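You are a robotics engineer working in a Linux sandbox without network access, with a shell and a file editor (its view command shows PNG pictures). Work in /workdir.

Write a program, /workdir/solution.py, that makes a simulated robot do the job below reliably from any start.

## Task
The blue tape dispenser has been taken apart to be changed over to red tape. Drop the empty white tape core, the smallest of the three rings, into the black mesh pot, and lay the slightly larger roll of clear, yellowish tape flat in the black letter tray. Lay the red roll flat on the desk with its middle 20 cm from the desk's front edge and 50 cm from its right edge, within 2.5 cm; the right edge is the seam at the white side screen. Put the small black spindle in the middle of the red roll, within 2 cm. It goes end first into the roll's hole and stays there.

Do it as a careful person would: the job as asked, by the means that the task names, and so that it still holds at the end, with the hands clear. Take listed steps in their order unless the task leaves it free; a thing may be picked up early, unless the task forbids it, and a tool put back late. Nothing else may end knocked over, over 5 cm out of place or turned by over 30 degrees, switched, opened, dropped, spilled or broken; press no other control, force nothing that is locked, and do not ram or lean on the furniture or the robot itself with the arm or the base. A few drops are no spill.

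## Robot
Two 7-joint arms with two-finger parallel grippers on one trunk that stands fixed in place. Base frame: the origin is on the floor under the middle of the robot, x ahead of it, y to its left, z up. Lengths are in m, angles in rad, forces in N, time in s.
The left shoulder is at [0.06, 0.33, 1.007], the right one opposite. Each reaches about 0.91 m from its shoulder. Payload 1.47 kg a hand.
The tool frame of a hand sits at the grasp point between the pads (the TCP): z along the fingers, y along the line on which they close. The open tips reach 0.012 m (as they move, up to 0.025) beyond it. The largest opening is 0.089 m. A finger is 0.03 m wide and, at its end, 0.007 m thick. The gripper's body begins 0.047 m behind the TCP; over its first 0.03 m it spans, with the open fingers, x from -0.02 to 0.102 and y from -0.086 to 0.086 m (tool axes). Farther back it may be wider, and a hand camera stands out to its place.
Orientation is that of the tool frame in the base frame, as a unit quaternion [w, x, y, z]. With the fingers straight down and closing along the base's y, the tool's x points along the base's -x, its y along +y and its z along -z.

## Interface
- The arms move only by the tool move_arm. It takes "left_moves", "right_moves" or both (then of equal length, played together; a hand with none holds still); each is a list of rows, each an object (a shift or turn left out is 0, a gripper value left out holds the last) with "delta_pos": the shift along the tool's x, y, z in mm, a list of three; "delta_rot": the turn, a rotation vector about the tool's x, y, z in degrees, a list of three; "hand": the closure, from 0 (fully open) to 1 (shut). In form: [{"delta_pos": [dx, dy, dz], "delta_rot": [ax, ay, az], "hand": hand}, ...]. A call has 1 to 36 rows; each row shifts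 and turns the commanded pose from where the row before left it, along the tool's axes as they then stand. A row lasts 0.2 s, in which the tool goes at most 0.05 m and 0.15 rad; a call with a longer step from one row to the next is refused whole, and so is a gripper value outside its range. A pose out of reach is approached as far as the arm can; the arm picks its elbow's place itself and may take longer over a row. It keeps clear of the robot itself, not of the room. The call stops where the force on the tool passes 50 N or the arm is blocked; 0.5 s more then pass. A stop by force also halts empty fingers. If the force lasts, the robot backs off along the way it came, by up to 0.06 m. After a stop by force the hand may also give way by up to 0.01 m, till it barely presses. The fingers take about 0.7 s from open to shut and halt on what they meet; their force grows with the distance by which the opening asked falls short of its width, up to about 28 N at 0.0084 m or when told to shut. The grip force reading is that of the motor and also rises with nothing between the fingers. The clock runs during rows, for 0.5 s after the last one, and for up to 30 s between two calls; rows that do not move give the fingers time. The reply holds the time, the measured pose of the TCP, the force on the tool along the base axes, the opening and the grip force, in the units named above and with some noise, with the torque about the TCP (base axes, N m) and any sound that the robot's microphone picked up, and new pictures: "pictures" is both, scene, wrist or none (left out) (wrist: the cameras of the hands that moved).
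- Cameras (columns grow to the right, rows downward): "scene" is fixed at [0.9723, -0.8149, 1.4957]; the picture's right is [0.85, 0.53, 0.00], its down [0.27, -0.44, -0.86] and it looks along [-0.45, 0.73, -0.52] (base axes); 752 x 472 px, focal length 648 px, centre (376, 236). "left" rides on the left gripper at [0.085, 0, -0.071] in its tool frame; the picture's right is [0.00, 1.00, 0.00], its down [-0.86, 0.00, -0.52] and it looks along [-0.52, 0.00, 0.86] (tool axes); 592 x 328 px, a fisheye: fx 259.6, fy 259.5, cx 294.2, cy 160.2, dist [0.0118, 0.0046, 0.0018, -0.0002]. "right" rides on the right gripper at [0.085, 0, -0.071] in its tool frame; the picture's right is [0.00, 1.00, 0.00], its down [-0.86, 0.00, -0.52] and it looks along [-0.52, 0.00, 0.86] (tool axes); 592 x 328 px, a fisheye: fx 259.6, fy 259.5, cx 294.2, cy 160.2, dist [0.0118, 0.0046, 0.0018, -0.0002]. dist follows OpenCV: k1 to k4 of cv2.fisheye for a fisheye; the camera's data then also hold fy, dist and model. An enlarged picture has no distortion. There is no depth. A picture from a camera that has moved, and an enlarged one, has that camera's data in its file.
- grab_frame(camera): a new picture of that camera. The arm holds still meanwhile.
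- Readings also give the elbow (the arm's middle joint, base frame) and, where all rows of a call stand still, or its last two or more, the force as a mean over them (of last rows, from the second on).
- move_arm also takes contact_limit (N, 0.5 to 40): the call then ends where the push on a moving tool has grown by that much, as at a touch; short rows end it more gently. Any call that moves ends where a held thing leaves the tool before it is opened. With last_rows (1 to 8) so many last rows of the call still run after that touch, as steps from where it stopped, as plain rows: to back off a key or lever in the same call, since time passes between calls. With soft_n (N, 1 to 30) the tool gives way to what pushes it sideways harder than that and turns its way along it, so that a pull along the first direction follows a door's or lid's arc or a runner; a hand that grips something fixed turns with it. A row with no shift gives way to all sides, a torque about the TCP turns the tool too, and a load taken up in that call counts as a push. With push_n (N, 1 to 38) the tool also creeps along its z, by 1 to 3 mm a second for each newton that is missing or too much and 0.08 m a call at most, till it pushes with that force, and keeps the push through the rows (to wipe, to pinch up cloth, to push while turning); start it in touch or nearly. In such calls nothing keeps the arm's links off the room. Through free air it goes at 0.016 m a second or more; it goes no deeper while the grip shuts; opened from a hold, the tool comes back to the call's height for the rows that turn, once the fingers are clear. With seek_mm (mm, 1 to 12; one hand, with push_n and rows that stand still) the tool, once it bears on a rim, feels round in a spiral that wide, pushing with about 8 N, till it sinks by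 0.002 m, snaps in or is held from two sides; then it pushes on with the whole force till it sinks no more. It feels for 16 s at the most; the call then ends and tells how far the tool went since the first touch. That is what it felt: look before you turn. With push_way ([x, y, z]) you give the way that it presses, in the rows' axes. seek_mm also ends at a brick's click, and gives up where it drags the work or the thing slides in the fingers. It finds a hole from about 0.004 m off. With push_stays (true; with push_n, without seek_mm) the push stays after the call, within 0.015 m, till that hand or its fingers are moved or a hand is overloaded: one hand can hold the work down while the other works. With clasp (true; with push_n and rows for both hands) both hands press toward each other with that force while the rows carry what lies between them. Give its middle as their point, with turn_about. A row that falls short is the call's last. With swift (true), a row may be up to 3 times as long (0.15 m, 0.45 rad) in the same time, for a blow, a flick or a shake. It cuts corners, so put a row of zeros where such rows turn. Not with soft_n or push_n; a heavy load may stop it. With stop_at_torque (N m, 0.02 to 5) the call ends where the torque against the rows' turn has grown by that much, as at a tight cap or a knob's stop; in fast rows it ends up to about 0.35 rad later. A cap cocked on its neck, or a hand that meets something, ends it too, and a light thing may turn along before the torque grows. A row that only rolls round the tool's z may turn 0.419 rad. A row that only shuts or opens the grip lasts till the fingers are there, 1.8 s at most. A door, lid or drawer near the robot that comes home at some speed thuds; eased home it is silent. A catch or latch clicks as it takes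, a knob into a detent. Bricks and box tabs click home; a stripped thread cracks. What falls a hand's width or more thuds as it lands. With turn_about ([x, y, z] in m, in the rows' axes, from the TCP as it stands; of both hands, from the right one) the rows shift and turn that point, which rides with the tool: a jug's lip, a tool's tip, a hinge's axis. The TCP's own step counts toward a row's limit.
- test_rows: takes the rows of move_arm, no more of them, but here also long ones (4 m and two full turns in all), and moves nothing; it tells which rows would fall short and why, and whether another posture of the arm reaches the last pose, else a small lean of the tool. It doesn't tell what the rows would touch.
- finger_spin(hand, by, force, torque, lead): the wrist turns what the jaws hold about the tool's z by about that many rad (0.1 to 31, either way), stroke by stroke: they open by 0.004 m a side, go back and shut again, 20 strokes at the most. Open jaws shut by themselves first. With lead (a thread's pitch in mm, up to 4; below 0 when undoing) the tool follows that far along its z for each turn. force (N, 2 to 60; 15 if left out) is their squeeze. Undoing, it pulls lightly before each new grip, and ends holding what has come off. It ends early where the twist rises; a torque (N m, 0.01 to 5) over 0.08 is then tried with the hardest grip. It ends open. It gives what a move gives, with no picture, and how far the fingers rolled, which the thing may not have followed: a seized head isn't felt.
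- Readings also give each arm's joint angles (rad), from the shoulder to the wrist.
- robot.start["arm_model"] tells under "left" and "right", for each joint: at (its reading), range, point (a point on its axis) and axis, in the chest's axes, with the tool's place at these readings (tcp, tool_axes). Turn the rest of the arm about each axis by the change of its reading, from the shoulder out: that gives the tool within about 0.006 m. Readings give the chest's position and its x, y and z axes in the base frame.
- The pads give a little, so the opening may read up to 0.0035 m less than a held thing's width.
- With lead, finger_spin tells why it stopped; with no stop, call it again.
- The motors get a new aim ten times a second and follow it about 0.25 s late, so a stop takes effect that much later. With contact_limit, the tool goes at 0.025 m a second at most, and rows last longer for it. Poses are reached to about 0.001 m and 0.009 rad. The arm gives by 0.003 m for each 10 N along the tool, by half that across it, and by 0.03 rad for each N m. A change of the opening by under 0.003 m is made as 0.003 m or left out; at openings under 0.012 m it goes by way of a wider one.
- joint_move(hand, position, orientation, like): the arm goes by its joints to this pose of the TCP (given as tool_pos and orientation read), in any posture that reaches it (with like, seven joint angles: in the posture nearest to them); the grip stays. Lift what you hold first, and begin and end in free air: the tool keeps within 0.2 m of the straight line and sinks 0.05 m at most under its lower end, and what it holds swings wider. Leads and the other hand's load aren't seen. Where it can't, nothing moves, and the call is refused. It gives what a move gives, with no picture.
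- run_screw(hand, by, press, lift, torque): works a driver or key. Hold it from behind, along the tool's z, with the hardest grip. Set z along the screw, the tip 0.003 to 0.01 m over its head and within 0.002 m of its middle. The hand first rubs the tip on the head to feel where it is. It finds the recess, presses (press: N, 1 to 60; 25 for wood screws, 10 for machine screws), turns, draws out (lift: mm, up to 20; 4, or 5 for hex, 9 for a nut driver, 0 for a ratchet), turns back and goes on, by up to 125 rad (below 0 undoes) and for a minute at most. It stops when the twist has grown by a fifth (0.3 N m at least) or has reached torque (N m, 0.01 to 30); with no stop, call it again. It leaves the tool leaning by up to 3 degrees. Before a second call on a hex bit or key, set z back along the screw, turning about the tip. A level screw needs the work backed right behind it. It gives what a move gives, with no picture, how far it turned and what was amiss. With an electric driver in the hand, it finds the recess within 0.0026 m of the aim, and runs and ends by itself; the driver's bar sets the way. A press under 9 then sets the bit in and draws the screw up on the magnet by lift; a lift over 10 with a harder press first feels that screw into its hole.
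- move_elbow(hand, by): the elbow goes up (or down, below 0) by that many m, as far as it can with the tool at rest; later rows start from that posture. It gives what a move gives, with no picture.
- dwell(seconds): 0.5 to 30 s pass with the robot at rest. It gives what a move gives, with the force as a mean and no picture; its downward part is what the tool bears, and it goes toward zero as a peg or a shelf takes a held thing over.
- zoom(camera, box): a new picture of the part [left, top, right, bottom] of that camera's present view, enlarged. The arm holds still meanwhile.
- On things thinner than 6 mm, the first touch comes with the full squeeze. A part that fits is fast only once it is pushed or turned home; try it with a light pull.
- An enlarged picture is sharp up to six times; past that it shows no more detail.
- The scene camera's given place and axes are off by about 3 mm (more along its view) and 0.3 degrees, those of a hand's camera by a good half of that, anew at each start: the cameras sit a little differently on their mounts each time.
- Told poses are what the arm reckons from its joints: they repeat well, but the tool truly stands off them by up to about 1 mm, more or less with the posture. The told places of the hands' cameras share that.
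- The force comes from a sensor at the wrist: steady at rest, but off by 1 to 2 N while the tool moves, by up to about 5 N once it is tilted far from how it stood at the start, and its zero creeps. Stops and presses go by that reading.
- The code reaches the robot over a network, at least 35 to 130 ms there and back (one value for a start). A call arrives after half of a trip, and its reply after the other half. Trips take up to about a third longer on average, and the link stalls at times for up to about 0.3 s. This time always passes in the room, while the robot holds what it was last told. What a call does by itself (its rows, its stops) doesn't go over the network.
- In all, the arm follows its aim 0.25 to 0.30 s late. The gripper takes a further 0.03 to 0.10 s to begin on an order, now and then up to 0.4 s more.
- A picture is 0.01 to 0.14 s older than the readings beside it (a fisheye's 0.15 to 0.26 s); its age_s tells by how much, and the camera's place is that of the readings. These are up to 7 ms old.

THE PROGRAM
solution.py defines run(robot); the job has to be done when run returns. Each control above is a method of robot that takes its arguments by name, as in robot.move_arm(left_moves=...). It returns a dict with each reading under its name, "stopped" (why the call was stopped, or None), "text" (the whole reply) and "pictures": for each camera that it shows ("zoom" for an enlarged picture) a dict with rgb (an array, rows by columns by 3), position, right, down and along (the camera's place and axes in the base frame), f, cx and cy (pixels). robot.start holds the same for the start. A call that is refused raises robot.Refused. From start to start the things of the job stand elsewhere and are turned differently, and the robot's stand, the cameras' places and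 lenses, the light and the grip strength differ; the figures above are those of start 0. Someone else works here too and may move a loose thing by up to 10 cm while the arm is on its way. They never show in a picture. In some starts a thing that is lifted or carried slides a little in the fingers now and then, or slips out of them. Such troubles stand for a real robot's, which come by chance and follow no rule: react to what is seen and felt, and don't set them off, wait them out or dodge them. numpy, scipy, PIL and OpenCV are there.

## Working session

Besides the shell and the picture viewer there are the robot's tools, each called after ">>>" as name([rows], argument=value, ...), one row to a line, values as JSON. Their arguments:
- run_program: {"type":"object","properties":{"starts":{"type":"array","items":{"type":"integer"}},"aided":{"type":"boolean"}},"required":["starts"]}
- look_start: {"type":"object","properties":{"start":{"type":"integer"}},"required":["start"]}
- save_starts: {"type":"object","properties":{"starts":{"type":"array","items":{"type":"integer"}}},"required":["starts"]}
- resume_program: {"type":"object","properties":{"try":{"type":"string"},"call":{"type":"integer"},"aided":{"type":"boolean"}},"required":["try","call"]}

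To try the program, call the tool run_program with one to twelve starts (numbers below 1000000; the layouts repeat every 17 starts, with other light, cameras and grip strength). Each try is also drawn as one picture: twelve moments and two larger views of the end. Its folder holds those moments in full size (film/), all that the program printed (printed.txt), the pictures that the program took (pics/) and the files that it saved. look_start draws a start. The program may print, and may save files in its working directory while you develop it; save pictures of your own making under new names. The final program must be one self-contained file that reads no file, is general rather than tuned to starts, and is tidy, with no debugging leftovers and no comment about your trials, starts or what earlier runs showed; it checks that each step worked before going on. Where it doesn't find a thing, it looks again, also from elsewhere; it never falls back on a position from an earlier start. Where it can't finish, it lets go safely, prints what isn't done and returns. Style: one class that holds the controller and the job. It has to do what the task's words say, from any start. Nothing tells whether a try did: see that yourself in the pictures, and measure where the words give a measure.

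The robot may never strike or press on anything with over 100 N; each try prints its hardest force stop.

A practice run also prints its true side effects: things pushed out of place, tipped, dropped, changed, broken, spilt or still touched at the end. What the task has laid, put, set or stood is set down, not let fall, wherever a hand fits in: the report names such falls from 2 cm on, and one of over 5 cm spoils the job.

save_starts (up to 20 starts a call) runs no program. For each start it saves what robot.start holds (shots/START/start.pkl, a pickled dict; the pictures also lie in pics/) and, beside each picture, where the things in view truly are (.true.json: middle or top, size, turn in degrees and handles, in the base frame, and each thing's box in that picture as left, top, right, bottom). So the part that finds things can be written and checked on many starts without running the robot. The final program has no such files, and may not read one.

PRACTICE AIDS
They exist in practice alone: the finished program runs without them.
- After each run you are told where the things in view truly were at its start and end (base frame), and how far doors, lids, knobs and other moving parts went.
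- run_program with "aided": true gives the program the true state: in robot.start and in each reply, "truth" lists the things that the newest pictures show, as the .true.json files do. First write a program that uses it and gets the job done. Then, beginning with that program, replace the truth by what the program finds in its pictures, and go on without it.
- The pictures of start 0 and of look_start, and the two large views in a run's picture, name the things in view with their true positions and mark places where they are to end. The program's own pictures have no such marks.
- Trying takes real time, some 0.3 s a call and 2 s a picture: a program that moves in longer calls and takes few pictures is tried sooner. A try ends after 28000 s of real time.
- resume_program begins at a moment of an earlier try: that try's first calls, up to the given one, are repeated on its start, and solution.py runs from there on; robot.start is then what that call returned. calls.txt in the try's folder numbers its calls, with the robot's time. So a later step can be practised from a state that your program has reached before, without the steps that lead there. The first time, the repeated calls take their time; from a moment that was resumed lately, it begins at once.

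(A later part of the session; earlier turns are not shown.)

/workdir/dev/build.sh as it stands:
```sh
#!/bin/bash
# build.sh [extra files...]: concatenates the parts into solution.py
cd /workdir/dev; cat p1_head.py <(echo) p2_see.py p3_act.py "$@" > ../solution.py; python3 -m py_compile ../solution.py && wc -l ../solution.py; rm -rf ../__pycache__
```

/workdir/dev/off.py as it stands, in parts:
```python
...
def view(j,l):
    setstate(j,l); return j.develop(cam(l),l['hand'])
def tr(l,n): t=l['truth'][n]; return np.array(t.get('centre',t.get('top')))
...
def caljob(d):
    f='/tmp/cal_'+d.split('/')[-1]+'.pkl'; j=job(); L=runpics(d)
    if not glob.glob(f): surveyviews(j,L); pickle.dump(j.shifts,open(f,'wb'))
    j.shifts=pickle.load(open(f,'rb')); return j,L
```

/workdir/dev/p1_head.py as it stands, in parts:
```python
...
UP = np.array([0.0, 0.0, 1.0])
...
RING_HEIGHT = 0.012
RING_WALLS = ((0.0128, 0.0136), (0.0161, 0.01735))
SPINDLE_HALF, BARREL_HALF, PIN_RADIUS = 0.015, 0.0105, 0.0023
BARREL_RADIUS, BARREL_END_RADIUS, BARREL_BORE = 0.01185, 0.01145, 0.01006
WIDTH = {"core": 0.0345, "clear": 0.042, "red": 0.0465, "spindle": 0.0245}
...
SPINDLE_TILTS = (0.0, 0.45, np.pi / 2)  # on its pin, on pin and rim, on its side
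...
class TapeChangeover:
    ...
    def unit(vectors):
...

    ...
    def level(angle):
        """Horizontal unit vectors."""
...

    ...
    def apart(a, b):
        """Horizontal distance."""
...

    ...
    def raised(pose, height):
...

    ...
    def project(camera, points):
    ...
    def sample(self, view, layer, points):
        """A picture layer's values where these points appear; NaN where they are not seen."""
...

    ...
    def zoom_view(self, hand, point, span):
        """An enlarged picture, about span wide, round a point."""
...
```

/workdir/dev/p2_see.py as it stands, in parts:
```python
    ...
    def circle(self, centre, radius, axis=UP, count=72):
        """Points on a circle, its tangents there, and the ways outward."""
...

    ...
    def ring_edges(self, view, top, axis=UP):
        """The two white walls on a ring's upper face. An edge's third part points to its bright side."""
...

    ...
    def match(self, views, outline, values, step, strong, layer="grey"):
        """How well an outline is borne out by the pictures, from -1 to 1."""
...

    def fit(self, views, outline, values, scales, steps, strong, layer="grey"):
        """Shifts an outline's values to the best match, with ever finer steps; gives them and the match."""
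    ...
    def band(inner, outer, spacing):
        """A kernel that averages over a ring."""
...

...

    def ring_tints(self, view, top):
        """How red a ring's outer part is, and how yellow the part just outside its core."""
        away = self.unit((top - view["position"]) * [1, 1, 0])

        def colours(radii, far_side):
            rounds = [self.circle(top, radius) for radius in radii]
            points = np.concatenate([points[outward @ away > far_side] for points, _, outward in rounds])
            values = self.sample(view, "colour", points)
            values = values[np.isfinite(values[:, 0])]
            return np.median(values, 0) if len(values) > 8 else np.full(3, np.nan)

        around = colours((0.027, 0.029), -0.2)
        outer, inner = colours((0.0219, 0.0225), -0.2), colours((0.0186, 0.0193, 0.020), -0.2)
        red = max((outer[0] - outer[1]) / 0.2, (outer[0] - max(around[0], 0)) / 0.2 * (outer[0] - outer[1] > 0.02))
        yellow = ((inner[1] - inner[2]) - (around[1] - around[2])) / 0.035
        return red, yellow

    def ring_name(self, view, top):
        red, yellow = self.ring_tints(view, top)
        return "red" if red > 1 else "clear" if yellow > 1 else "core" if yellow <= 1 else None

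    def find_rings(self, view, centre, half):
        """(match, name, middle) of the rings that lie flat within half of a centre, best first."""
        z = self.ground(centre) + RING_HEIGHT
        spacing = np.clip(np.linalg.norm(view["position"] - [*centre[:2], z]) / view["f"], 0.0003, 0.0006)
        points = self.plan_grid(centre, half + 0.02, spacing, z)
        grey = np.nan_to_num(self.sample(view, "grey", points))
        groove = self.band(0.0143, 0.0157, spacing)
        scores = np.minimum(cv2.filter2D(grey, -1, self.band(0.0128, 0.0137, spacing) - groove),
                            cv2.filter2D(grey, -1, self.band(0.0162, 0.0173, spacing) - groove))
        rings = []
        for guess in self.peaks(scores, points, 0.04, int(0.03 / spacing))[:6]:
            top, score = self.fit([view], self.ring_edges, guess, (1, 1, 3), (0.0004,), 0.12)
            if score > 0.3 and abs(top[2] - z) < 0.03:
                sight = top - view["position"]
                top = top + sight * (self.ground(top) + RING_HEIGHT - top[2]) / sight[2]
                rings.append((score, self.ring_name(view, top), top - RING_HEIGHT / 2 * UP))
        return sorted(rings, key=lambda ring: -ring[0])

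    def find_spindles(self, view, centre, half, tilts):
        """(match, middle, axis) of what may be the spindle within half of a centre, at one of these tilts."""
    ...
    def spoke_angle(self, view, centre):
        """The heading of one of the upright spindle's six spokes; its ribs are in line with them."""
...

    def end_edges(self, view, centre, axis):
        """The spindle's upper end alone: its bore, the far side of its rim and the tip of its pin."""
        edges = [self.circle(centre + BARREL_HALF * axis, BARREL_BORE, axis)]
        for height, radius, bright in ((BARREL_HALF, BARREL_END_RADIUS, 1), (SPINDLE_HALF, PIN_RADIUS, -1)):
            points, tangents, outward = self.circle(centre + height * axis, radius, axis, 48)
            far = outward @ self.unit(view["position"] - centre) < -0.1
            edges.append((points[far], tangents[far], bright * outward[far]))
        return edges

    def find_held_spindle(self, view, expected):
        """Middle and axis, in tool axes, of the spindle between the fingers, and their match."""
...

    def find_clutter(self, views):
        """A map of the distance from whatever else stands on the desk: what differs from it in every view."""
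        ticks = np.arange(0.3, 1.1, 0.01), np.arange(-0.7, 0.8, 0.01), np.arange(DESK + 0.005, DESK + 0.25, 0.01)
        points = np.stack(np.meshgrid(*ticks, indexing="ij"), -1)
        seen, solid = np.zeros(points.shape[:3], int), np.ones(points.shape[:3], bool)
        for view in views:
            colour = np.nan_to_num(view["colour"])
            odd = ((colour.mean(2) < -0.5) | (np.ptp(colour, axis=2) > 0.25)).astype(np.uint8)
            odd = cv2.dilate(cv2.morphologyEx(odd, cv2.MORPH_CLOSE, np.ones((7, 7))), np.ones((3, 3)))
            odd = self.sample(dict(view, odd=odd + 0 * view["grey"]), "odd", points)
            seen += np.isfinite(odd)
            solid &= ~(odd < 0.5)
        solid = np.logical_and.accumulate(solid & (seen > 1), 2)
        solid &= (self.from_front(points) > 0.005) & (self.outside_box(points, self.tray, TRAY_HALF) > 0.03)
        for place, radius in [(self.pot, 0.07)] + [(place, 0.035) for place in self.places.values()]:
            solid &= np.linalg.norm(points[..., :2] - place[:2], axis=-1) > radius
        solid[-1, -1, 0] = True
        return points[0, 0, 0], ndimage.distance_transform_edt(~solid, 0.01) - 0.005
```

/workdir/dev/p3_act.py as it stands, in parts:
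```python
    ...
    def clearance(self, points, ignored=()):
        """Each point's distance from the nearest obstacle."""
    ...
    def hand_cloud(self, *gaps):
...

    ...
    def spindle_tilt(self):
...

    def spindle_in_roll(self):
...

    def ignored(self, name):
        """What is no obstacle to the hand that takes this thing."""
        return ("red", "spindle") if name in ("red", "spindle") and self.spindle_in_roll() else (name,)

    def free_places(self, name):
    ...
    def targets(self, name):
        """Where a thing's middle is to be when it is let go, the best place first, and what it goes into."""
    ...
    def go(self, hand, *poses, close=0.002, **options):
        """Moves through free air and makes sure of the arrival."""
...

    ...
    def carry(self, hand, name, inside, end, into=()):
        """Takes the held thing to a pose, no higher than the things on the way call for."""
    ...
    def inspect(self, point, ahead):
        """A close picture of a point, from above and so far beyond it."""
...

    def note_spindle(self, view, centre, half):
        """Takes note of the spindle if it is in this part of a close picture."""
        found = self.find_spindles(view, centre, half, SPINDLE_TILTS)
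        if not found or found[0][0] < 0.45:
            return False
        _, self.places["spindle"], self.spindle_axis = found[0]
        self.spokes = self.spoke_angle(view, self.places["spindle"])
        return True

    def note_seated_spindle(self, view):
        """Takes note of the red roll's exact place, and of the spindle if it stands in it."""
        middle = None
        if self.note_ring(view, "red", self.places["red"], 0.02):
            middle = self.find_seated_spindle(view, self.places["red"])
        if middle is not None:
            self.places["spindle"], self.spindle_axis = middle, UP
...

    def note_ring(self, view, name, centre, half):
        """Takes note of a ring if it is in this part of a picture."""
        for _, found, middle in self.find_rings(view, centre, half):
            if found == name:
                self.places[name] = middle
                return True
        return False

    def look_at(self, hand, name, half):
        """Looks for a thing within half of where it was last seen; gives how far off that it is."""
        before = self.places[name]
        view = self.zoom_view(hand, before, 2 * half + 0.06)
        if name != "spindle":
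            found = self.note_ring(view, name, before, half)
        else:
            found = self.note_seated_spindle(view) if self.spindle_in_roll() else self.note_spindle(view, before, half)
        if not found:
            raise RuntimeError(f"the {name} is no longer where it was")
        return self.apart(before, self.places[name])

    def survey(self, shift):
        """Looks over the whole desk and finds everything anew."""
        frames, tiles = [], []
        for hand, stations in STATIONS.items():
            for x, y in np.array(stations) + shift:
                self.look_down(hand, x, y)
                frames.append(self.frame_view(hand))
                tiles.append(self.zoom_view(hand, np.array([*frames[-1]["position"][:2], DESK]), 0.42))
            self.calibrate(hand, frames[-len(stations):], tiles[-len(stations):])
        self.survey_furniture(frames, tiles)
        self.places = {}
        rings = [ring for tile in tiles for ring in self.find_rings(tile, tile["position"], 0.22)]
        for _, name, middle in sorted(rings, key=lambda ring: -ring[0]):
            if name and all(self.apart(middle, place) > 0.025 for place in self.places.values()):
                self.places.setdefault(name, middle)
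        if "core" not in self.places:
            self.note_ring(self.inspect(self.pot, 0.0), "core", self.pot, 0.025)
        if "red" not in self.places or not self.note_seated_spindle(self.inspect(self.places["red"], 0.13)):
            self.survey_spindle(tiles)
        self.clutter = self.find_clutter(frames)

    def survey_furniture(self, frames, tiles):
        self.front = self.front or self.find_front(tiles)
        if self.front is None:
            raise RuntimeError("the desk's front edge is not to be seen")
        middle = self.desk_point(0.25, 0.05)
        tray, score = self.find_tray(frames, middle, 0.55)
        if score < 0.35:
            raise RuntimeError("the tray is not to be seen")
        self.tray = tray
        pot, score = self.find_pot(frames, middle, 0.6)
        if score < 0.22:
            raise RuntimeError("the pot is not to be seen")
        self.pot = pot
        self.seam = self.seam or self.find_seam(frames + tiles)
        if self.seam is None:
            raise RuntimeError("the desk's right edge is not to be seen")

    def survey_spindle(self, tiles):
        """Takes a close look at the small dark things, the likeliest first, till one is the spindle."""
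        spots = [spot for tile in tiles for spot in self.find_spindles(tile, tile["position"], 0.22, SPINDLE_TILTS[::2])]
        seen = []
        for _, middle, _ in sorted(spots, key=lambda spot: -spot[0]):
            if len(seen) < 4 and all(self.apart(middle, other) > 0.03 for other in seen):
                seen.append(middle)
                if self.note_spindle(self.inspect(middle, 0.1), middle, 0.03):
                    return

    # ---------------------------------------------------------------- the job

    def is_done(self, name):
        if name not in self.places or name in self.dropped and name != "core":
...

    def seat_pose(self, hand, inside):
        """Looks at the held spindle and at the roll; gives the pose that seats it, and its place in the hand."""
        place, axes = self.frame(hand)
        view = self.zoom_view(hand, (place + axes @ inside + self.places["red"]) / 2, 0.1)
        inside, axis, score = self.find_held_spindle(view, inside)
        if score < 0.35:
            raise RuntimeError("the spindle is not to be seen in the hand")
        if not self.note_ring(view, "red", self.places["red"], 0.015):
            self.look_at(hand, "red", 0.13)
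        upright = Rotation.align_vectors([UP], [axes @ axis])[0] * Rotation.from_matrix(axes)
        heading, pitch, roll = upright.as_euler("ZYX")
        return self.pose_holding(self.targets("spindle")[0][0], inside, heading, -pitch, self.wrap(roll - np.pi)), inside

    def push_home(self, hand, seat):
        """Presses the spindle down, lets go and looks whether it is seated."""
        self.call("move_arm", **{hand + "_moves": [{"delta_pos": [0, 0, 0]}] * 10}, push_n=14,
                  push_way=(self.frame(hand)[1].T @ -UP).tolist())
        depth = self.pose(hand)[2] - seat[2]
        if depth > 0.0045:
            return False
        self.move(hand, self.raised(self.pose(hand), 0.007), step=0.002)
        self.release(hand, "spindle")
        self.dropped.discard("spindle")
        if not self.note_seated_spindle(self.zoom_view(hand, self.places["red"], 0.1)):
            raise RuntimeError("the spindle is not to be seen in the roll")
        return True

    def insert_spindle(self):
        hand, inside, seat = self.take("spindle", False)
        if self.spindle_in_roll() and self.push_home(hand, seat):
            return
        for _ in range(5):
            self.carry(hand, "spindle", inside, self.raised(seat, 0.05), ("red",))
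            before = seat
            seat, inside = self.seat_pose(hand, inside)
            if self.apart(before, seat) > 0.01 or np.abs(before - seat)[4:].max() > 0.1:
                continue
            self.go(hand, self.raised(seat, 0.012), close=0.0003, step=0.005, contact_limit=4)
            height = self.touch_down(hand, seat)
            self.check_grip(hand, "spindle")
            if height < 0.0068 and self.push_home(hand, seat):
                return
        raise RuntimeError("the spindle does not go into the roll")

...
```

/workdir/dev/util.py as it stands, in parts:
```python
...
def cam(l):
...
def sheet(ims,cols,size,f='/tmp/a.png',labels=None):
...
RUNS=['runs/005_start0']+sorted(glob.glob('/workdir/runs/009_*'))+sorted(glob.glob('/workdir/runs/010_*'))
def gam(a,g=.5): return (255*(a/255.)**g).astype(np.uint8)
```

View /tmp/a.png

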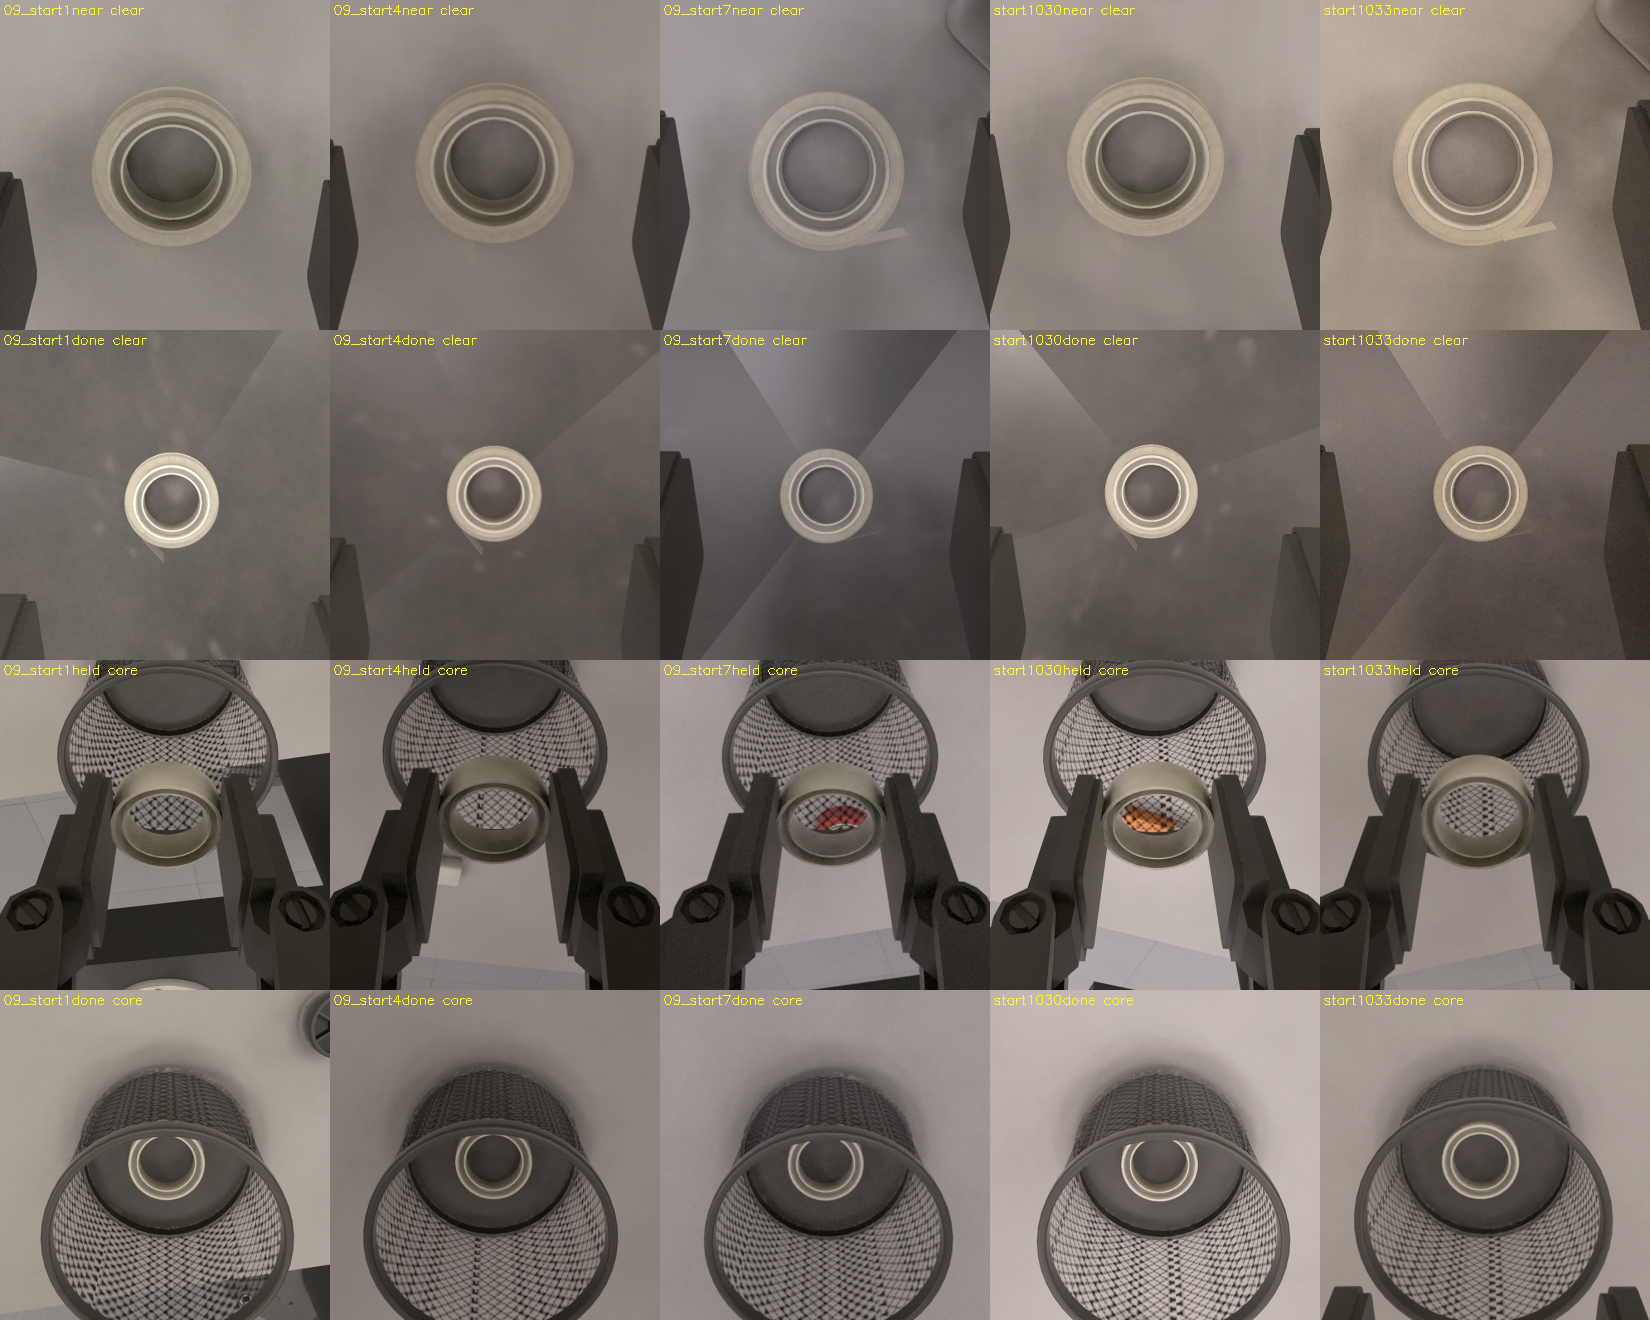

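```bash
cd /workdir; cat >> dev/off.py <<'E'
def draw(j,v,edges,g=.5,k=1):
    im=cv2.resize(gam(v['rgb'],g),None,fx=k,fy=k,interpolation=cv2.INTER_CUBIC)
    for P,_,_ in edges:
        for u in (j.project(v,P)+.5)*k-.5: cv2.circle(im,(int(round(u[0])),int(round(u[1]))),1,(0,255,0),-1)
    return im
def world(j,l):
    desk=tr(l,'desk'); j.front=(desk[0]-.29,0); j.seam=desk[1]-.54; j.tray=np.array([*tr(l,'tray')[:2],np.radians(l['truth']['tray']['yaw'])]); j.pot=tr(l,'pot')[:2]
np.set_printoptions(precision=2,suppress=True,linewidth=170)
E
cat > /tmp/t16.py <<'E'
import sys; sys.path.insert(0,"/workdir/dev")
from off import *
ims=[];E=[]
for d in RUNS:
    j,L=caljob(d)
    if '1035' in d: continue
    x=[x for x in L if x['tag']=='held spindle'][-1]; world(j,x); v=view(j,x); R=np.array(x['R']); e=R.T@(tr(x,'spindle')-x['tool'])
    c,ax,s=j.find_held_spindle(v,e); C=x['tool']+R@c
    rr=j.find_rings(v,tr(x,'red'),.015)
    if len(ims)<6: ims.append(draw(j,v,j.end_edges(v,C,R@ax)+[j.circle(C-.0105*R@ax,.01145,R@ax)],k=2)[200:800,300:900])
    y=[x for x in L if x['tag']=='done spindle'][-1]; v=view(j,y); r2=j.find_rings(v,tr(y,'red'),.02)
    j.places['red']=tr(y,'red'); ok=j.note_seated_spindle(v)
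    if len(ims)<6: ims.append(draw(j,v,j.ring_edges(v,r2[0][2]+[0,0,.006]) if r2 else [],k=2)[300:900,300:900])
    print(d[-9:],(c-e)*1000,np.degrees(R.T@(R@ax-[0,0,1]))[:2],'%.2f'%s,[(round(r[0],2),r[1],R.T@(r[2]-tr(x,'red'))*1000) for r in rr],[(round(r[0],2),r[1]) for r in r2],ok,ok and round(j.places['spindle'][2],4))
sheet(ims,3,(520,520))
E
timeout 570 python3 /tmp/t16.py
```

```text
05_start0 [-0.55  0.36  1.87] [0.97 0.93] 0.65 [(np.float64(0.6), 'core', array([ 1.12, -0.15,  0.01]))] [(np.float64(0.7), 'red')] True 0.7695
09_start1 [ 1.88  0.28 -0.42] [-1.9  -1.37] 0.70 [(np.float64(0.64), 'clear', array([ 0.94,  0.18, -0.  ]))] [] False False
09_start2 [ 1.08  0.08 -0.89] [-0.47  0.24] 0.69 [(np.float64(0.58), 'core', array([-0.01, -0.  ,  0.  ]))] [] False False
09_start3 [-1.92  0.58  1.13] [0.69 0.17] 0.68 [(np.float64(0.56), 'core', array([0.07, 0.55, 0.  ]))] [] False False
09_start4 [ 0.92  0.29 -0.07] [-0.35  0.11] 0.67 [(np.float64(0.63), 'clear', array([ 0.85,  0.03, -0.  ]))] [] False False
09_start5 [ 0.98 -0.02 -0.07] [-0.86  0.83] 0.67 [(np.float64(0.62), 'core', array([0.59, 0.39, 0.  ]))] [] False False
09_start6 [ 1.68  0.36 -0.35] [-1.6 -0.1] 0.67 [(np.float64(0.64), 'core', array([1.51, 0.68, 0.  ]))] [] False False
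09_start7 [-0.78  1.49  0.57] [0.67 1.07] 0.62 [(np.float64(0.53), 'core', array([-0.2 ,  1.25, -0.06]))] [] False False
09_start9 [-1.88  0.09  2.08] [ 1.04 -0.26] 0.68 [(np.float64(0.62), 'core', array([0.47, 0.07, 0.  ]))] [] False False
start1028 [ 1.37 -0.72  0.04] [-1.38  0.67] 0.66 [(np.float64(0.64), 'clear', array([ 0.97, -0.5 ,  0.  ]))] [] False False
start1030 [0.14 0.63 1.07] [0.64 1.03] 0.72 [(np.float64(0.63), 'core', array([1.47, 0.47, 0.  ]))] [] False False
start1031 [ 1.37  0.08 -0.3 ] [-0.93  0.02] 0.68 [(np.float64(0.59), 'clear', array([ 1.23,  0.07, -0.  ]))] [] False False
start1032 [-1.43  1.06  1.84] [ 1.75 -2.26] 0.68 [(np.float64(0.6), 'core', array([ 0.88,  1.87, -0.01]))] [] False False
start1033 [ 0.03  0.61 -1.46] [-0.73  1.12] 0.67 [(np.float64(0.6), 'core', array([-0.3 ,  0.29, -0.  ]))] [] False False
start1034 [ 1.44 -0.34  0.56] [-1.36 -0.49] 0.68 [(np.float64(0.64), 'core', array([1.45, 0.01, 0.  ]))] [] False False
start1036 [-2.13 -0.11  1.38] [0.79 0.47] 0.68 [(np.float64(0.61), 'core', array([-0.15,  0.3 ,  0.  ]))] [] False False
```

View /tmp/a.png

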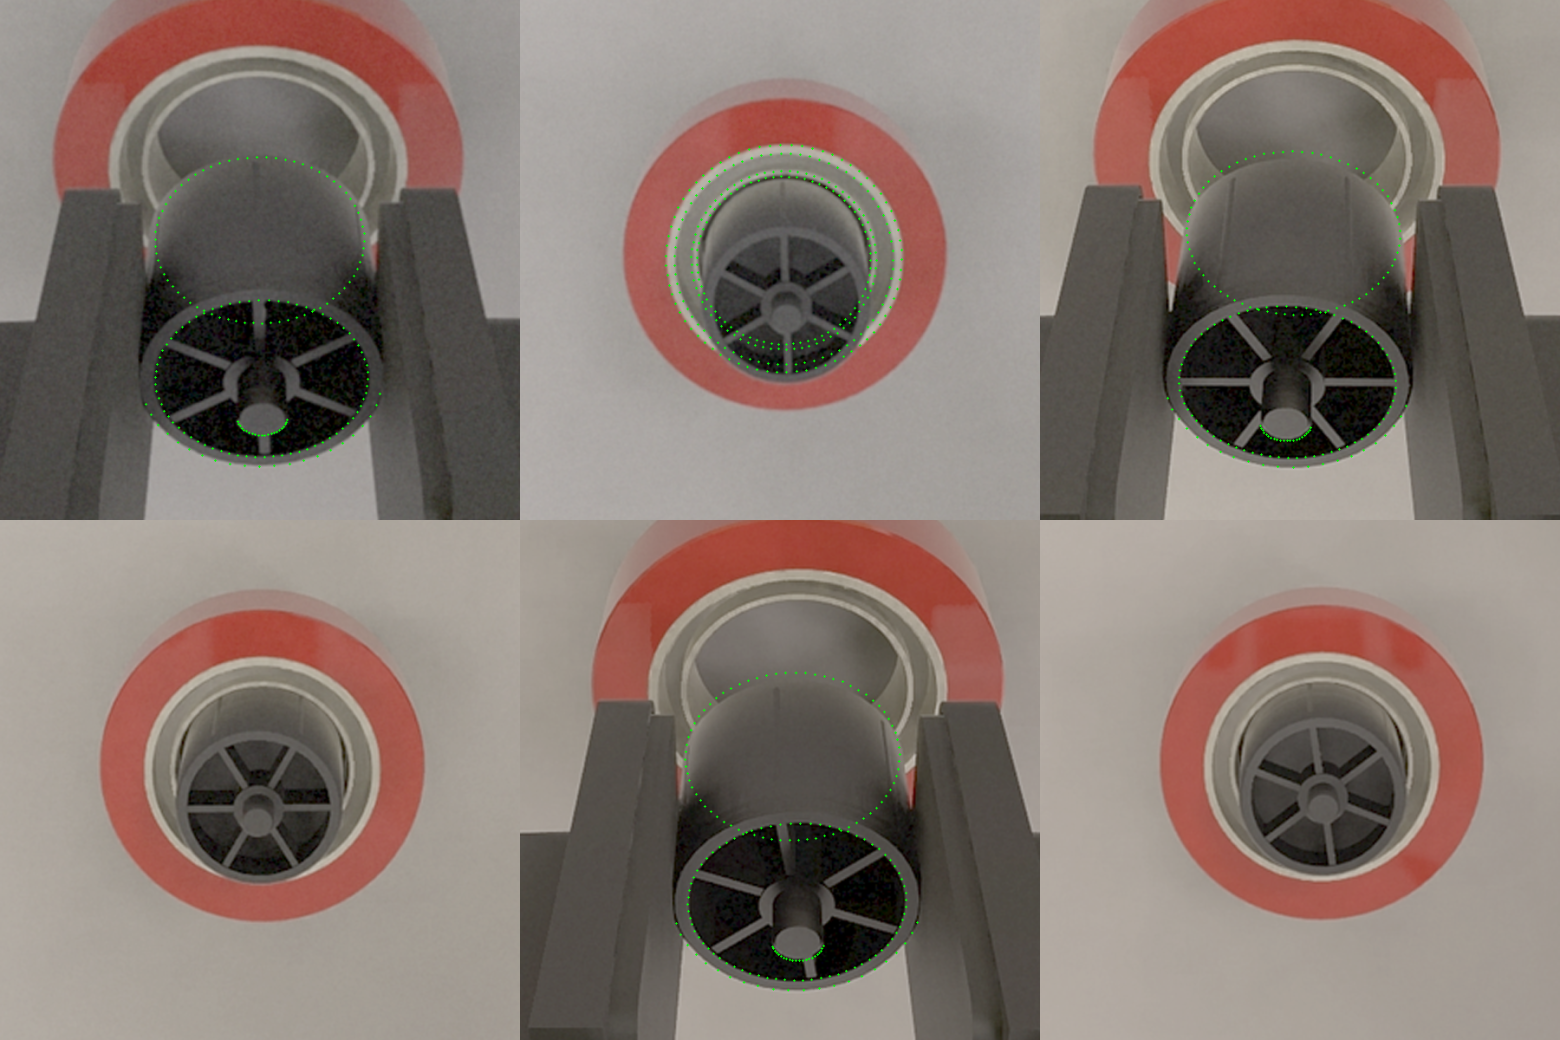

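```bash
cd /workdir; python3 - <<'E'
s=open('dev/p2_see.py').read()
a=s.index("    def ring_tints"); b=s.index("    def find_rings")
s=s[:a]+'''    def ring_name(self, view, top):
        """Tells the rings apart by the tape round their cores; None if too little of it is seen."""
        away = self.unit((top - view["position"]) * [1, 1, 0])

        def colour(radii, far_side):
            rounds = [self.circle(top, radius) for radius in radii]
            values = self.sample(view, "colour", np.concatenate(
                [points[outward @ away > far_side] for points, _, outward in rounds]))
            values = values[np.isfinite(values[:, 0])]
            return np.median(values, 0) if len(values) > 20 else np.full(3, np.nan)

        around, tape = colour((0.027, 0.029), -0.2), colour((0.0186, 0.0193, 0.020), -0.2)
        rim = colour((0.0219, 0.0225), -2)
        glaring = rim[0] - max(around[0], 0) > 0.2 and rim[0] - rim[1] > 0.02
        if rim[0] - rim[1] > 0.2 or glaring:
            return "red"
        yellow = (tape[1] - tape[2]) - (around[1] - around[2])
        return None if np.isnan(yellow) else "clear" if yellow > 0.035 else "core"

'''+s[b:]
s=s.replace('''        grey = np.nan_to_num(self.sample(view, "grey", points))
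        groove = self.band(0.0143, 0.0157, spacing)
        scores = np.minimum(cv2.filter2D(grey, -1, self.band(0.0128, 0.0137, spacing) - groove),
                            cv2.filter2D(grey, -1, self.band(0.0162, 0.0173, spacing) - groove))
''','''        colour = np.nan_to_num(self.sample(view, "colour", points))
        grey, groove = colour.mean(2), self.band(0.0143, 0.0157, spacing)
        inner, outer = (cv2.filter2D(grey, -1, self.band(*wall, spacing) - groove) for wall in RING_WALLS)
        red = cv2.filter2D(colour[..., 0] - colour[..., 1], -1, self.band(0.018, 0.023, spacing) - groove) > 0.3
        scores = np.where(red, outer, np.minimum(inner, outer))
''')
a=s.index("    def end_edges"); b=s.index("    def find_clutter")
s=s[:a]+'''    def find_spindle_end(self, view, tops, tilts):
        """Middle, axis and match of the spindle by its upper end alone, which is near one of these points."""
        sight = self.unit(tops[0] - view["position"])
        sideways = self.unit(np.cross(sight, UP))
        ways = np.array([np.cross(sideways, sight), sideways, sight])

        def stance(values):
            return values[:3] @ ways, self.unit(UP + values[3] * np.cross(UP, sideways) + values[4] * sideways)

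        def outline(view, values):
            top, axis = stance(values)
            points, tangents, outward = self.circle(top, BARREL_END_RADIUS, axis)
            far = outward @ ways[0] * np.sign(ways[0] @ UP) > 0.3
            return [self.circle(top, BARREL_BORE, axis, 144), (points[far], tangents[far], outward[far])]

        guesses = [[*ways @ top, tilt, 0] for top in tops for tilt in tilts]
        guesses.sort(key=lambda guess: -self.match([view], outline, guess, 0.0006, 0.6, "bare"))
        scales = (1, 1, 6, 100, 100)
        values, score = max((self.fit([view], outline, guess, scales, (0.0006, 0.0003), 0.6, "bare")
                             for guess in guesses[:4]), key=lambda fit: fit[1])
        linear = dict(view, linear=np.exp(view["bare"]))
        top, axis = stance(self.fit([linear], lambda *both: outline(*both)[:1], values, scales,
                                    (0.0002, 0.0001, 0.0001), 40, "linear")[0])
        return top - BARREL_HALF * axis, axis, score

    def find_held_spindle(self, view, inside):
        """Middle, axis and match of the spindle between the fingers, which may have slid from its place there."""
        place, axes, _ = view["hand"]
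        slides = sorted(itertools.product(np.arange(-0.008, 0.0081, 0.001), (0,), np.arange(-0.004, 0.0121, 0.002)),
                        key=np.linalg.norm)
        return self.find_spindle_end(view, place + (inside + slides) @ axes.T + BARREL_HALF * UP, (-0.3, 0, 0.3))

    def find_seated_spindle(self, view, roll):
        """The middle of the spindle if it stands in the roll's hole, else None."""
        heights = SPINDLE_HALF + BARREL_HALF - RING_HEIGHT / 2 + np.arange(0, 0.0081, 0.001)
        middle, axis, score = self.find_spindle_end(view, roll + heights[:, None] * UP, (0,))
        top = middle + BARREL_HALF * axis
        sight = (top - view["position"]) / self.apart(top, view["position"])
        top = top + sight * ((roll - top)[:2] @ sight[:2])
        return top - BARREL_HALF * UP if score > 0.4 and self.apart(top, roll) < 0.002 else None

'''+s[b:]
open('dev/p2_see.py','w').write(s)
s=open('dev/p3_act.py').read()
s=s.replace('''        inside, axis, score = self.find_held_spindle(view, inside)
''','''        middle, axis, score = self.find_held_spindle(view, inside)
        inside = axes.T @ (middle - place)
''').replace("[axes @ axis])[0]","[axis])[0]")
open('dev/p3_act.py','w').write(s)
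E
cat > /tmp/t16.py <<'E'
import sys; sys.path.insert(0,"/workdir/dev")
from off import *
for d in RUNS:
    j,L=caljob(d)
    if '1035' in d: continue
    x=[x for x in L if x['tag']=='held spindle'][-1]; world(j,x); v=view(j,x); R=np.array(x['R']); e=R.T@(tr(x,'spindle')-x['tool'])
    t0=time.time(); C,ax,s=j.find_held_spindle(v,e); t1=time.time()
    rr=j.find_rings(v,tr(x,'red'),.015)
    y=[x for x in L if x['tag']=='done spindle'][-1]; v=view(j,y); r2=j.find_rings(v,tr(y,'red'),.02)
    j.places['red']=tr(y,'red'); ok=j.note_seated_spindle(v)
    print(d[-9:],R.T@(C-tr(x,'spindle'))*1000,np.degrees(R.T@(ax-[0,0,1]))[:2],'%.2f'%s,rr[0][1],'rel',(R.T@(C-tr(x,'spindle')-rr[0][2]+tr(x,'red'))*1000)[:2],['%.2f %s'%r[:2] for r in r2],ok and '%.4f'%j.places['spindle'][2],'%.1f'%(t1-t0))
E
timeout 570 python3 /tmp/t16.py
```

```text
05_start0 [1.26 0.31 0.31] [-0.39  1.11] 0.91 red rel [0.04 0.44] ['0.70 red'] 0.7695 0.5
09_start1 [0.94 0.26 0.27] [-0.74 -1.28] 0.92 red rel [-0.02  0.03] ['0.73 red'] 0.7659 0.5
09_start2 [ 0.34  0.14 -0.34] [ 0.43 -0.06] 0.92 red rel [0.19 0.12] ['0.74 red'] 0.7641 0.5
09_start3 [-0.4   0.62 -0.2 ] [-0.18  0.04] 0.91 red rel [-1.   -0.02] ['0.74 red'] 0.7646 0.5
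09_start4 [0.44 0.36 0.24] [ 0.51 -0.37] 0.91 red rel [-0.43  0.31] ['0.74 red'] 0.7638 0.5
09_start5 [ 0.28 -0.02  0.4 ] [0.41 1.03] 0.92 red rel [-0.35 -0.35] ['0.74 red'] 0.7645 0.5
09_start6 [0.6  0.35 0.49] [-0.34 -0.16] 0.90 red rel [-0.71 -0.34] ['0.73 red'] 0.7653 0.5Traceback (most recent call last):
  File "/tmp/t16.py", line 11, in <module>
    print(d[-9:],R.T@(C-tr(x,'spindle'))*1000,np.degrees(R.T@(ax-[0,0,1]))[:2],'%.2f'%s,rr[0][1],'rel',(R.T@(C-tr(x,'spindle')-rr[0][2]+tr(x,'red'))*1000)[:2],['%.2f %s'%r[:2] for r in r2],ok and '%.4f'%j.places['spindle'][2],'%.1f'%(t1-t0))
                                                                                        ~~^^^
IndexError: list index out of range
```

```bash
cd /workdir; sed -i "s/    rr=j.find_rings(v,tr(x,'red'),.015)/    rr=j.find_rings(v,tr(x,'red'),.015) or [(0,'NONE',tr(x,'red'))]/; s/^for d in RUNS:/for d in RUNS[7:]:/" /tmp/t16.py; timeout 570 python3 /tmp/t16.py; dev/build.sh debug.py
```

```text
09_start7 [ 8.86  0.89 -7.69] [-5.99 -0.69] 0.68 NONE rel [8.86 0.89] ['0.75 red'] 0.7657 0.7
09_start9 [0.04 0.06 0.39] [-0.22 -0.01] 0.93 red rel [-0.48 -0.04] ['0.74 red'] 0.7645 0.6
start1028 [ 0.58 -0.72  0.56] [-0.17  0.81] 0.89 red rel [-0.39 -0.22] ['0.72 red'] 0.7654 0.6
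start1030 [ 1.44  0.73 -0.05] [-0.01  0.32] 0.93 red rel [-0.03  0.22] ['0.72 red'] 0.7653 0.5
start1031 [0.69 0.06 0.17] [0.11 0.11] 0.91 red rel [-0.67  0.04] ['0.70 red'] 0.7656 0.5
start1032 [ 0.79  1.07 -0.05] [ 0.26 -2.49] 0.92 red rel [-0.06 -0.8 ] ['0.69 red'] False 0.5
start1033 [-0.47  0.66 -1.16] [-0.05  0.74] 0.89 red rel [-0.19  0.41] ['0.68 red'] 0.7656 0.7
start1034 [ 0.85 -0.36  0.96] [-0.5  -0.44] 0.91 red rel [-0.76 -0.05] ['0.73 red'] 0.7649 0.5
start1036 [-0.09 -0.06 -0.41] [-0.47  0.54] 0.92 red rel [ 0.11 -0.29] ['0.71 red'] 0.7659 0.5
1203 ../solution.py
```

```bash
cd /workdir; cat > /tmp/t17.py <<'E'
import sys; sys.path.insert(0,"/workdir/dev")
from off import *
j,L=caljob(RUNS[7]); x=[x for x in L if x['tag']=='held spindle'][-1]; world(j,x); v=view(j,x)
a=draw(j,v,j.ring_edges(v,tr(x,'red')+[0,0,.006])+[j.circle(tr(x,'spindle')+[0,0,.0105],.01006)]); print(j.shifts)
j,L=caljob(RUNS[12]); x=[x for x in L if x['tag']=='done spindle'][-1]
sheet([a,gam(cam(x)['rgb'])],2,(592,592))
E
python3 /tmp/t17.py
```

```text
{'left': array([ 0., -0., -0.]), 'right': array([ 0., -0., -0.])}
```

View /tmp/a.png

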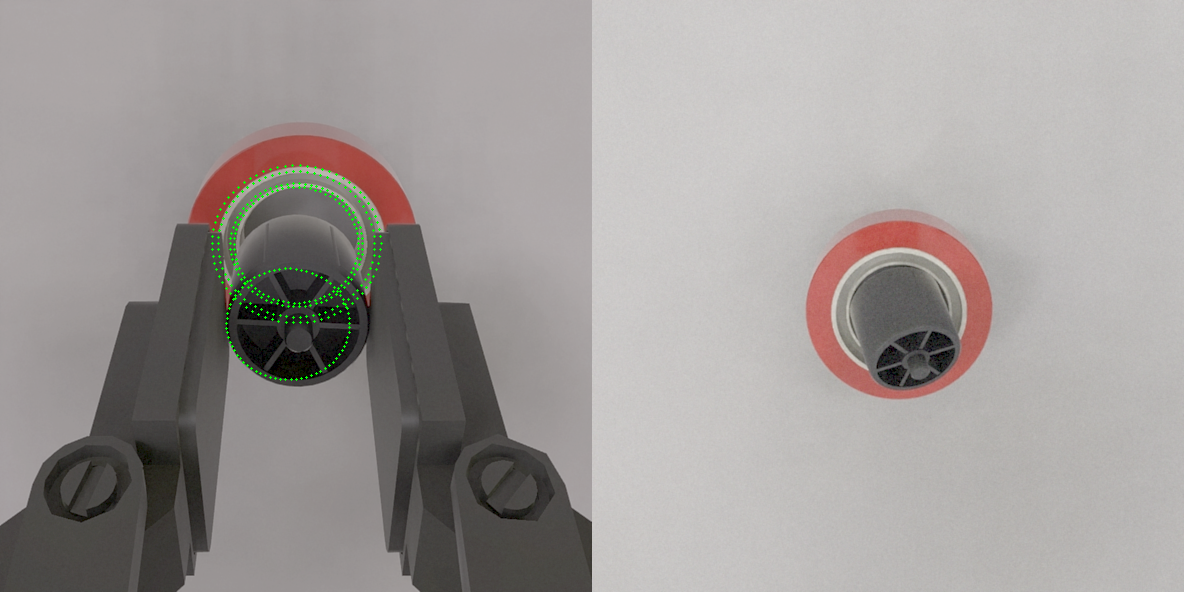

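```bash
cd /workdir; python3 - <<'E'
s=open('dev/p2_see.py').read()
a=s.index("    def find_spindle_end"); b=s.index("    def find_clutter")
s=s[:a]+'''    def find_spindle_end(self, view, guesses):
        """Match, middle and axis of the spindle by its upper end alone, from guesses of middle and axis."""
        sight = self.unit(guesses[0][0] - view["position"])
        sideways = self.unit(np.cross(sight, UP))
        ways = np.array([np.cross(sideways, sight), sideways, sight])

        def stance(values):
            return values[:3] @ ways, self.unit(np.array([*values[3:], 1.0]))

        def outline(view, values):
            top, axis = stance(values)
            points, tangents, outward = self.circle(top, BARREL_END_RADIUS, axis)
            far = outward @ self.unit(sight - (sight @ axis) * axis) > 0.3
            return [self.circle(top, BARREL_BORE, axis, 144), (points[far], tangents[far], outward[far])]

        guesses = [np.array([*ways @ (middle + BARREL_HALF * axis), *axis[:2] / axis[2]]) for middle, axis in guesses]
        likely = sorted(guesses, key=lambda guess: -self.match([view], outline, guess, 0.0006, 0.6, "bare"))
        scales = (1, 1, 6, 100, 100)
        values, score = max((self.fit([view], outline, guess, scales, (0.0006, 0.0003), 0.6, "bare")
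                             for guess in guesses[:1] + likely[:5]), key=lambda fit: fit[1])
        top, axis = stance(self.fit([dict(view, linear=np.exp(view["bare"]))], lambda *both: outline(*both)[:1],
                                    values, scales, (0.0002, 0.0001, 0.0001), 40, "linear")[0])
        return score, top - BARREL_HALF * axis, axis

    def find_held_spindle(self, view, inside):
        """Match, middle and axis of the spindle between the fingers, which may have slid from its place there."""
        place, axes, _ = view["hand"]
        slides = itertools.product(np.arange(-0.008, 0.0081, 0.001), np.arange(-0.004, 0.0121, 0.002), (-0.3, 0, 0.3))
        return self.find_spindle_end(view, [(place + axes @ (inside + [x, 0, z]), self.unit(UP + tilt * axes[:, 0]))
                                            for x, z, tilt in [(0, 0, 0), *slides]])

    def find_spindle_in_roll(self, view, roll):
        """Match, middle and axis of the spindle if it stands in the roll's hole or sticks out of it askew."""
        foot = roll - RING_HEIGHT / 2 * UP
        guesses = [(foot + (SPINDLE_HALF + height) * UP, UP) for height in np.arange(0, 0.0081, 0.001)]
        for tilt, towards in itertools.product(np.arange(0.15, 0.8, 0.1), np.radians(np.arange(0, 360, 10))):
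            axis = np.cos(tilt) * UP + np.sin(tilt) * self.level(towards)
            guesses += [(foot + (0.012 + height) * UP + 0.009 * axis, axis) for height in (-0.002, 0.001)]
        score, middle, axis = self.find_spindle_end(view, guesses)
        top = middle + BARREL_HALF * axis
        sight = (top - view["position"]) / self.apart(top, view["position"])
        over_roll = top + sight * ((roll - top)[:2] @ sight[:2])
        if axis[2] > 0.985 and self.apart(over_roll, roll) < 0.002:
            return score, over_roll - BARREL_HALF * UP, UP
        return score * (np.linalg.norm(middle - roll - 0.012 * UP) < 0.018), middle, axis

'''+s[b:]
open('dev/p2_see.py','w').write(s)
s=open('dev/p3_act.py').read()
a=s.index("    def note_spindle"); b=s.index("    def note_ring")
s=s[:a]+'''    def note_spindle(self, view, centre, half):
        """Takes note of the spindle if it is in this part of a close picture, in the red roll or not."""
        found = []
        if "red" in self.places and self.apart(self.places["red"], centre) < 0.02:
            self.note_ring(view, "red", self.places["red"], 0.02)
            score, middle, axis = self.find_spindle_in_roll(view, self.places["red"])
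            found = [(score, middle, axis)] if score > 0.55 else []
        found = found or self.find_spindles(view, centre, half, SPINDLE_TILTS)
        if not found or found[0][0] < 0.45:
            return False
        _, self.places["spindle"], self.spindle_axis = found[0]
        self.spokes = self.spoke_angle(view, self.places["spindle"])
        return True

'''+s[b:]
s=s.replace('''        if name != "spindle":
            found = self.note_ring(view, name, before, half)
        else:
            found = self.note_seated_spindle(view) if self.spindle_in_roll() else self.note_spindle(view, before, half)
        if not found:
''','''        if not (self.note_spindle(view, before, half) if name == "spindle" else self.note_ring(view, name, before, half)):
''')
s=s.replace('''        if "red" not in self.places or not self.note_seated_spindle(self.inspect(self.places["red"], 0.13)):
            self.survey_spindle(tiles)
''','''        self.survey_spindle(tiles)
''')
a=s.index("    def survey_spindle"); b=s.index("    # ---------------------------------------------------------------- the job")
s=s[:a]+'''    def survey_spindle(self, tiles):
        """Takes a close look at the small dark things and at the red roll, the likeliest first."""
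        spots = [spot[:2] for tile in tiles for spot in self.find_spindles(tile, tile["position"], 0.22, SPINDLE_TILTS[::2])]
        if "red" in self.places:
            spots.append((0.45, self.places["red"]))
        seen = []
        for _, middle in sorted(spots, key=lambda spot: -spot[0]):
            if len(seen) < 5 and all(self.apart(middle, other) > 0.02 for other in seen):
                seen.append(middle)
                if self.note_spindle(self.inspect(middle, 0.13), middle, 0.03):
                    return

'''+s[b:]
s=s.replace("middle, axis, score = self.find_held_spindle","score, middle, axis = self.find_held_spindle").replace('''        if score < 0.35:
            raise RuntimeError("the spindle is not to be seen in the hand")''','''        if score < 0.5:
            raise RuntimeError("the spindle is not to be seen in the hand")''')
s=s.replace('''        if not self.note_seated_spindle(self.zoom_view(hand, self.places["red"], 0.1)):
            raise RuntimeError("the spindle is not to be seen in the roll")
''','''        self.places["spindle"] = self.targets("spindle")[0][0]
        self.look_at(hand, "spindle", 0.02)
''')
s=s.replace('''            self.carry(hand, "spindle", inside, self.raised(seat, 0.05), ("red",))
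''','''            self.carry(hand, "spindle", inside, self.behind(seat), ("red",))
''')
s=s.replace('''            self.go(hand, self.raised(seat, 0.012), close=0.0003, step=0.005, contact_limit=4)
''','''            self.go(hand, self.raised(seat, 0.025), self.raised(seat, 0.012), close=0.0003, step=0.005, contact_limit=4)
''')
s=s.replace('''    def seat_pose(''','''    def behind(self, seat):
        """A pose near the seat from which the camera sees the roll past the held spindle."""
        cloud = self.hand_cloud(WIDTH["spindle"])
        for back, height in ((0.04, 0.03), (0.035, 0.045), (0.025, 0.06), (0.015, 0.075), (0.0, 0.09)):
            pose = self.raised(seat, height)
            pose[:3] -= back * self.level(seat[3])
            if self.clearance(pose[:3] + cloud @ self.axes(pose).T, ("spindle", "red")).min() > 0.01:
                break
        return pose

    def seat_pose(''')
s=s.replace('''        return ("red", "spindle") if name in ("red", "spindle") and self.spindle_in_roll() else (name,)
''','''        pair = ("red", "spindle")
        together = all(one in self.places for one in pair) and self.apart(*map(self.places.get, pair)) < 0.02
        return pair if name in pair and together else (name,)
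''')
open('dev/p3_act.py','w').write(s)
E
sed -i 's/find_seated_spindle/find_spindle_in_roll/' dev/debug.py; dev/build.sh debug.py
cat > /tmp/t16.py <<'E'
import sys; sys.path.insert(0,"/workdir/dev")
from off import *
for d in [RUNS[i] for i in(0,3,7,12)]:
    j,L=caljob(d)
    x=[x for x in L if x['tag']=='held spindle'][-1]; world(j,x); v=view(j,x); R=np.array(x['R']); e=R.T@(tr(x,'spindle')-x['tool']); e[1]=0
    s,C,ax=j.find_held_spindle(v,e)
    y=[x for x in L if x['tag']=='done spindle'][-1]; v=view(j,y); j.places['red']=tr(y,'red'); t0=time.time(); ok=j.note_spindle(v,tr(y,'red'),.02); t1=time.time()
    z=[x for x in L if x['tag']=='done red'][-1]; 
    print(d[-9:],R.T@(C-tr(x,'spindle'))*1000,'%.2f'%s,ok,(j.places['spindle']-tr(y,'spindle'))*1000,np.degrees(j.spindle_tilt()),'%.1f'%(t1-t0),'empty %.2f'%j.find_spindle_in_roll(view(j,z),tr(z,'red'))[0])
E
python3 /tmp/t16.py
```

```text
1212 ../solution.py
05_start0 [1.33 0.32 0.26] 0.90 True [ 0.63 -0.34 -0.49] 0.0 0.8 empty 0.00
09_start3 [-0.48  0.6  -0.13] 0.90 True [-1.44  0.13 -0.42] 0.0 0.7 empty 0.00
09_start7 [ 8.29  0.83 -7.37] 0.67 True [ 0.2  -0.87  0.66] 0.0 0.8 empty 0.00
start1032 [ 0.83  1.09 -0.08] 0.92 True [-0.36 -1.16 -0.21] 29.802965273237614 0.8 empty 0.00
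```

```bash
cd /workdir; cat > /tmp/t17.py <<'E'
import sys; sys.path.insert(0,"/workdir/dev")
from off import *
j,L=caljob(RUNS[7]); x=[x for x in L if x['tag']=='held spindle'][-1]; world(j,x); v=view(j,x)
R=np.array(x['R']); e=R.T@(tr(x,'spindle')-x['tool']); print(e*1000,x['gap'],j.shifts[x['hand']]*1000); e[1]=0
f=j.fit
def g(*a,**k):
    r=f(*a,**k); print((r[0]-a[2])*[1000,1000,1000,57,57],'%.2f'%r[1]); return r
j.fit=g
s,C,ax=j.find_held_spindle(v,e)
a=draw(j,v,[j.circle(x['tool']+R@e+[0,0,.0105],.01006)],k=2); b=draw(j,v,[j.circle(C+ax*.0105,.01006,ax)],k=2)
sheet([a[400:850,370:820],b[400:850,370:820]],2,(450,450))
E
python3 /tmp/t17.py
```

```text
[-4.64 -0.48 28.01] 0.0256 [ 0.23 -0.03 -0.79]
[ -0.53  -0.12 -11.26  -7.78  -0.67] 0.67
[ 0.24 -1.13  9.22  3.85  3.16] 0.63
[ 0.1  -1.14  5.91  3.43  2.56] 0.63
[-0.46 -0.89  0.94  3.49  5.25] 0.60
[ 0.45 -0.24 -6.11 -8.56 -2.11] 0.67
[-0.3  -0.17 -5.79 -7.88 -0.8 ] 0.67
[ 0.18 -0.04  1.84  4.19 -0.15] 0.16
```

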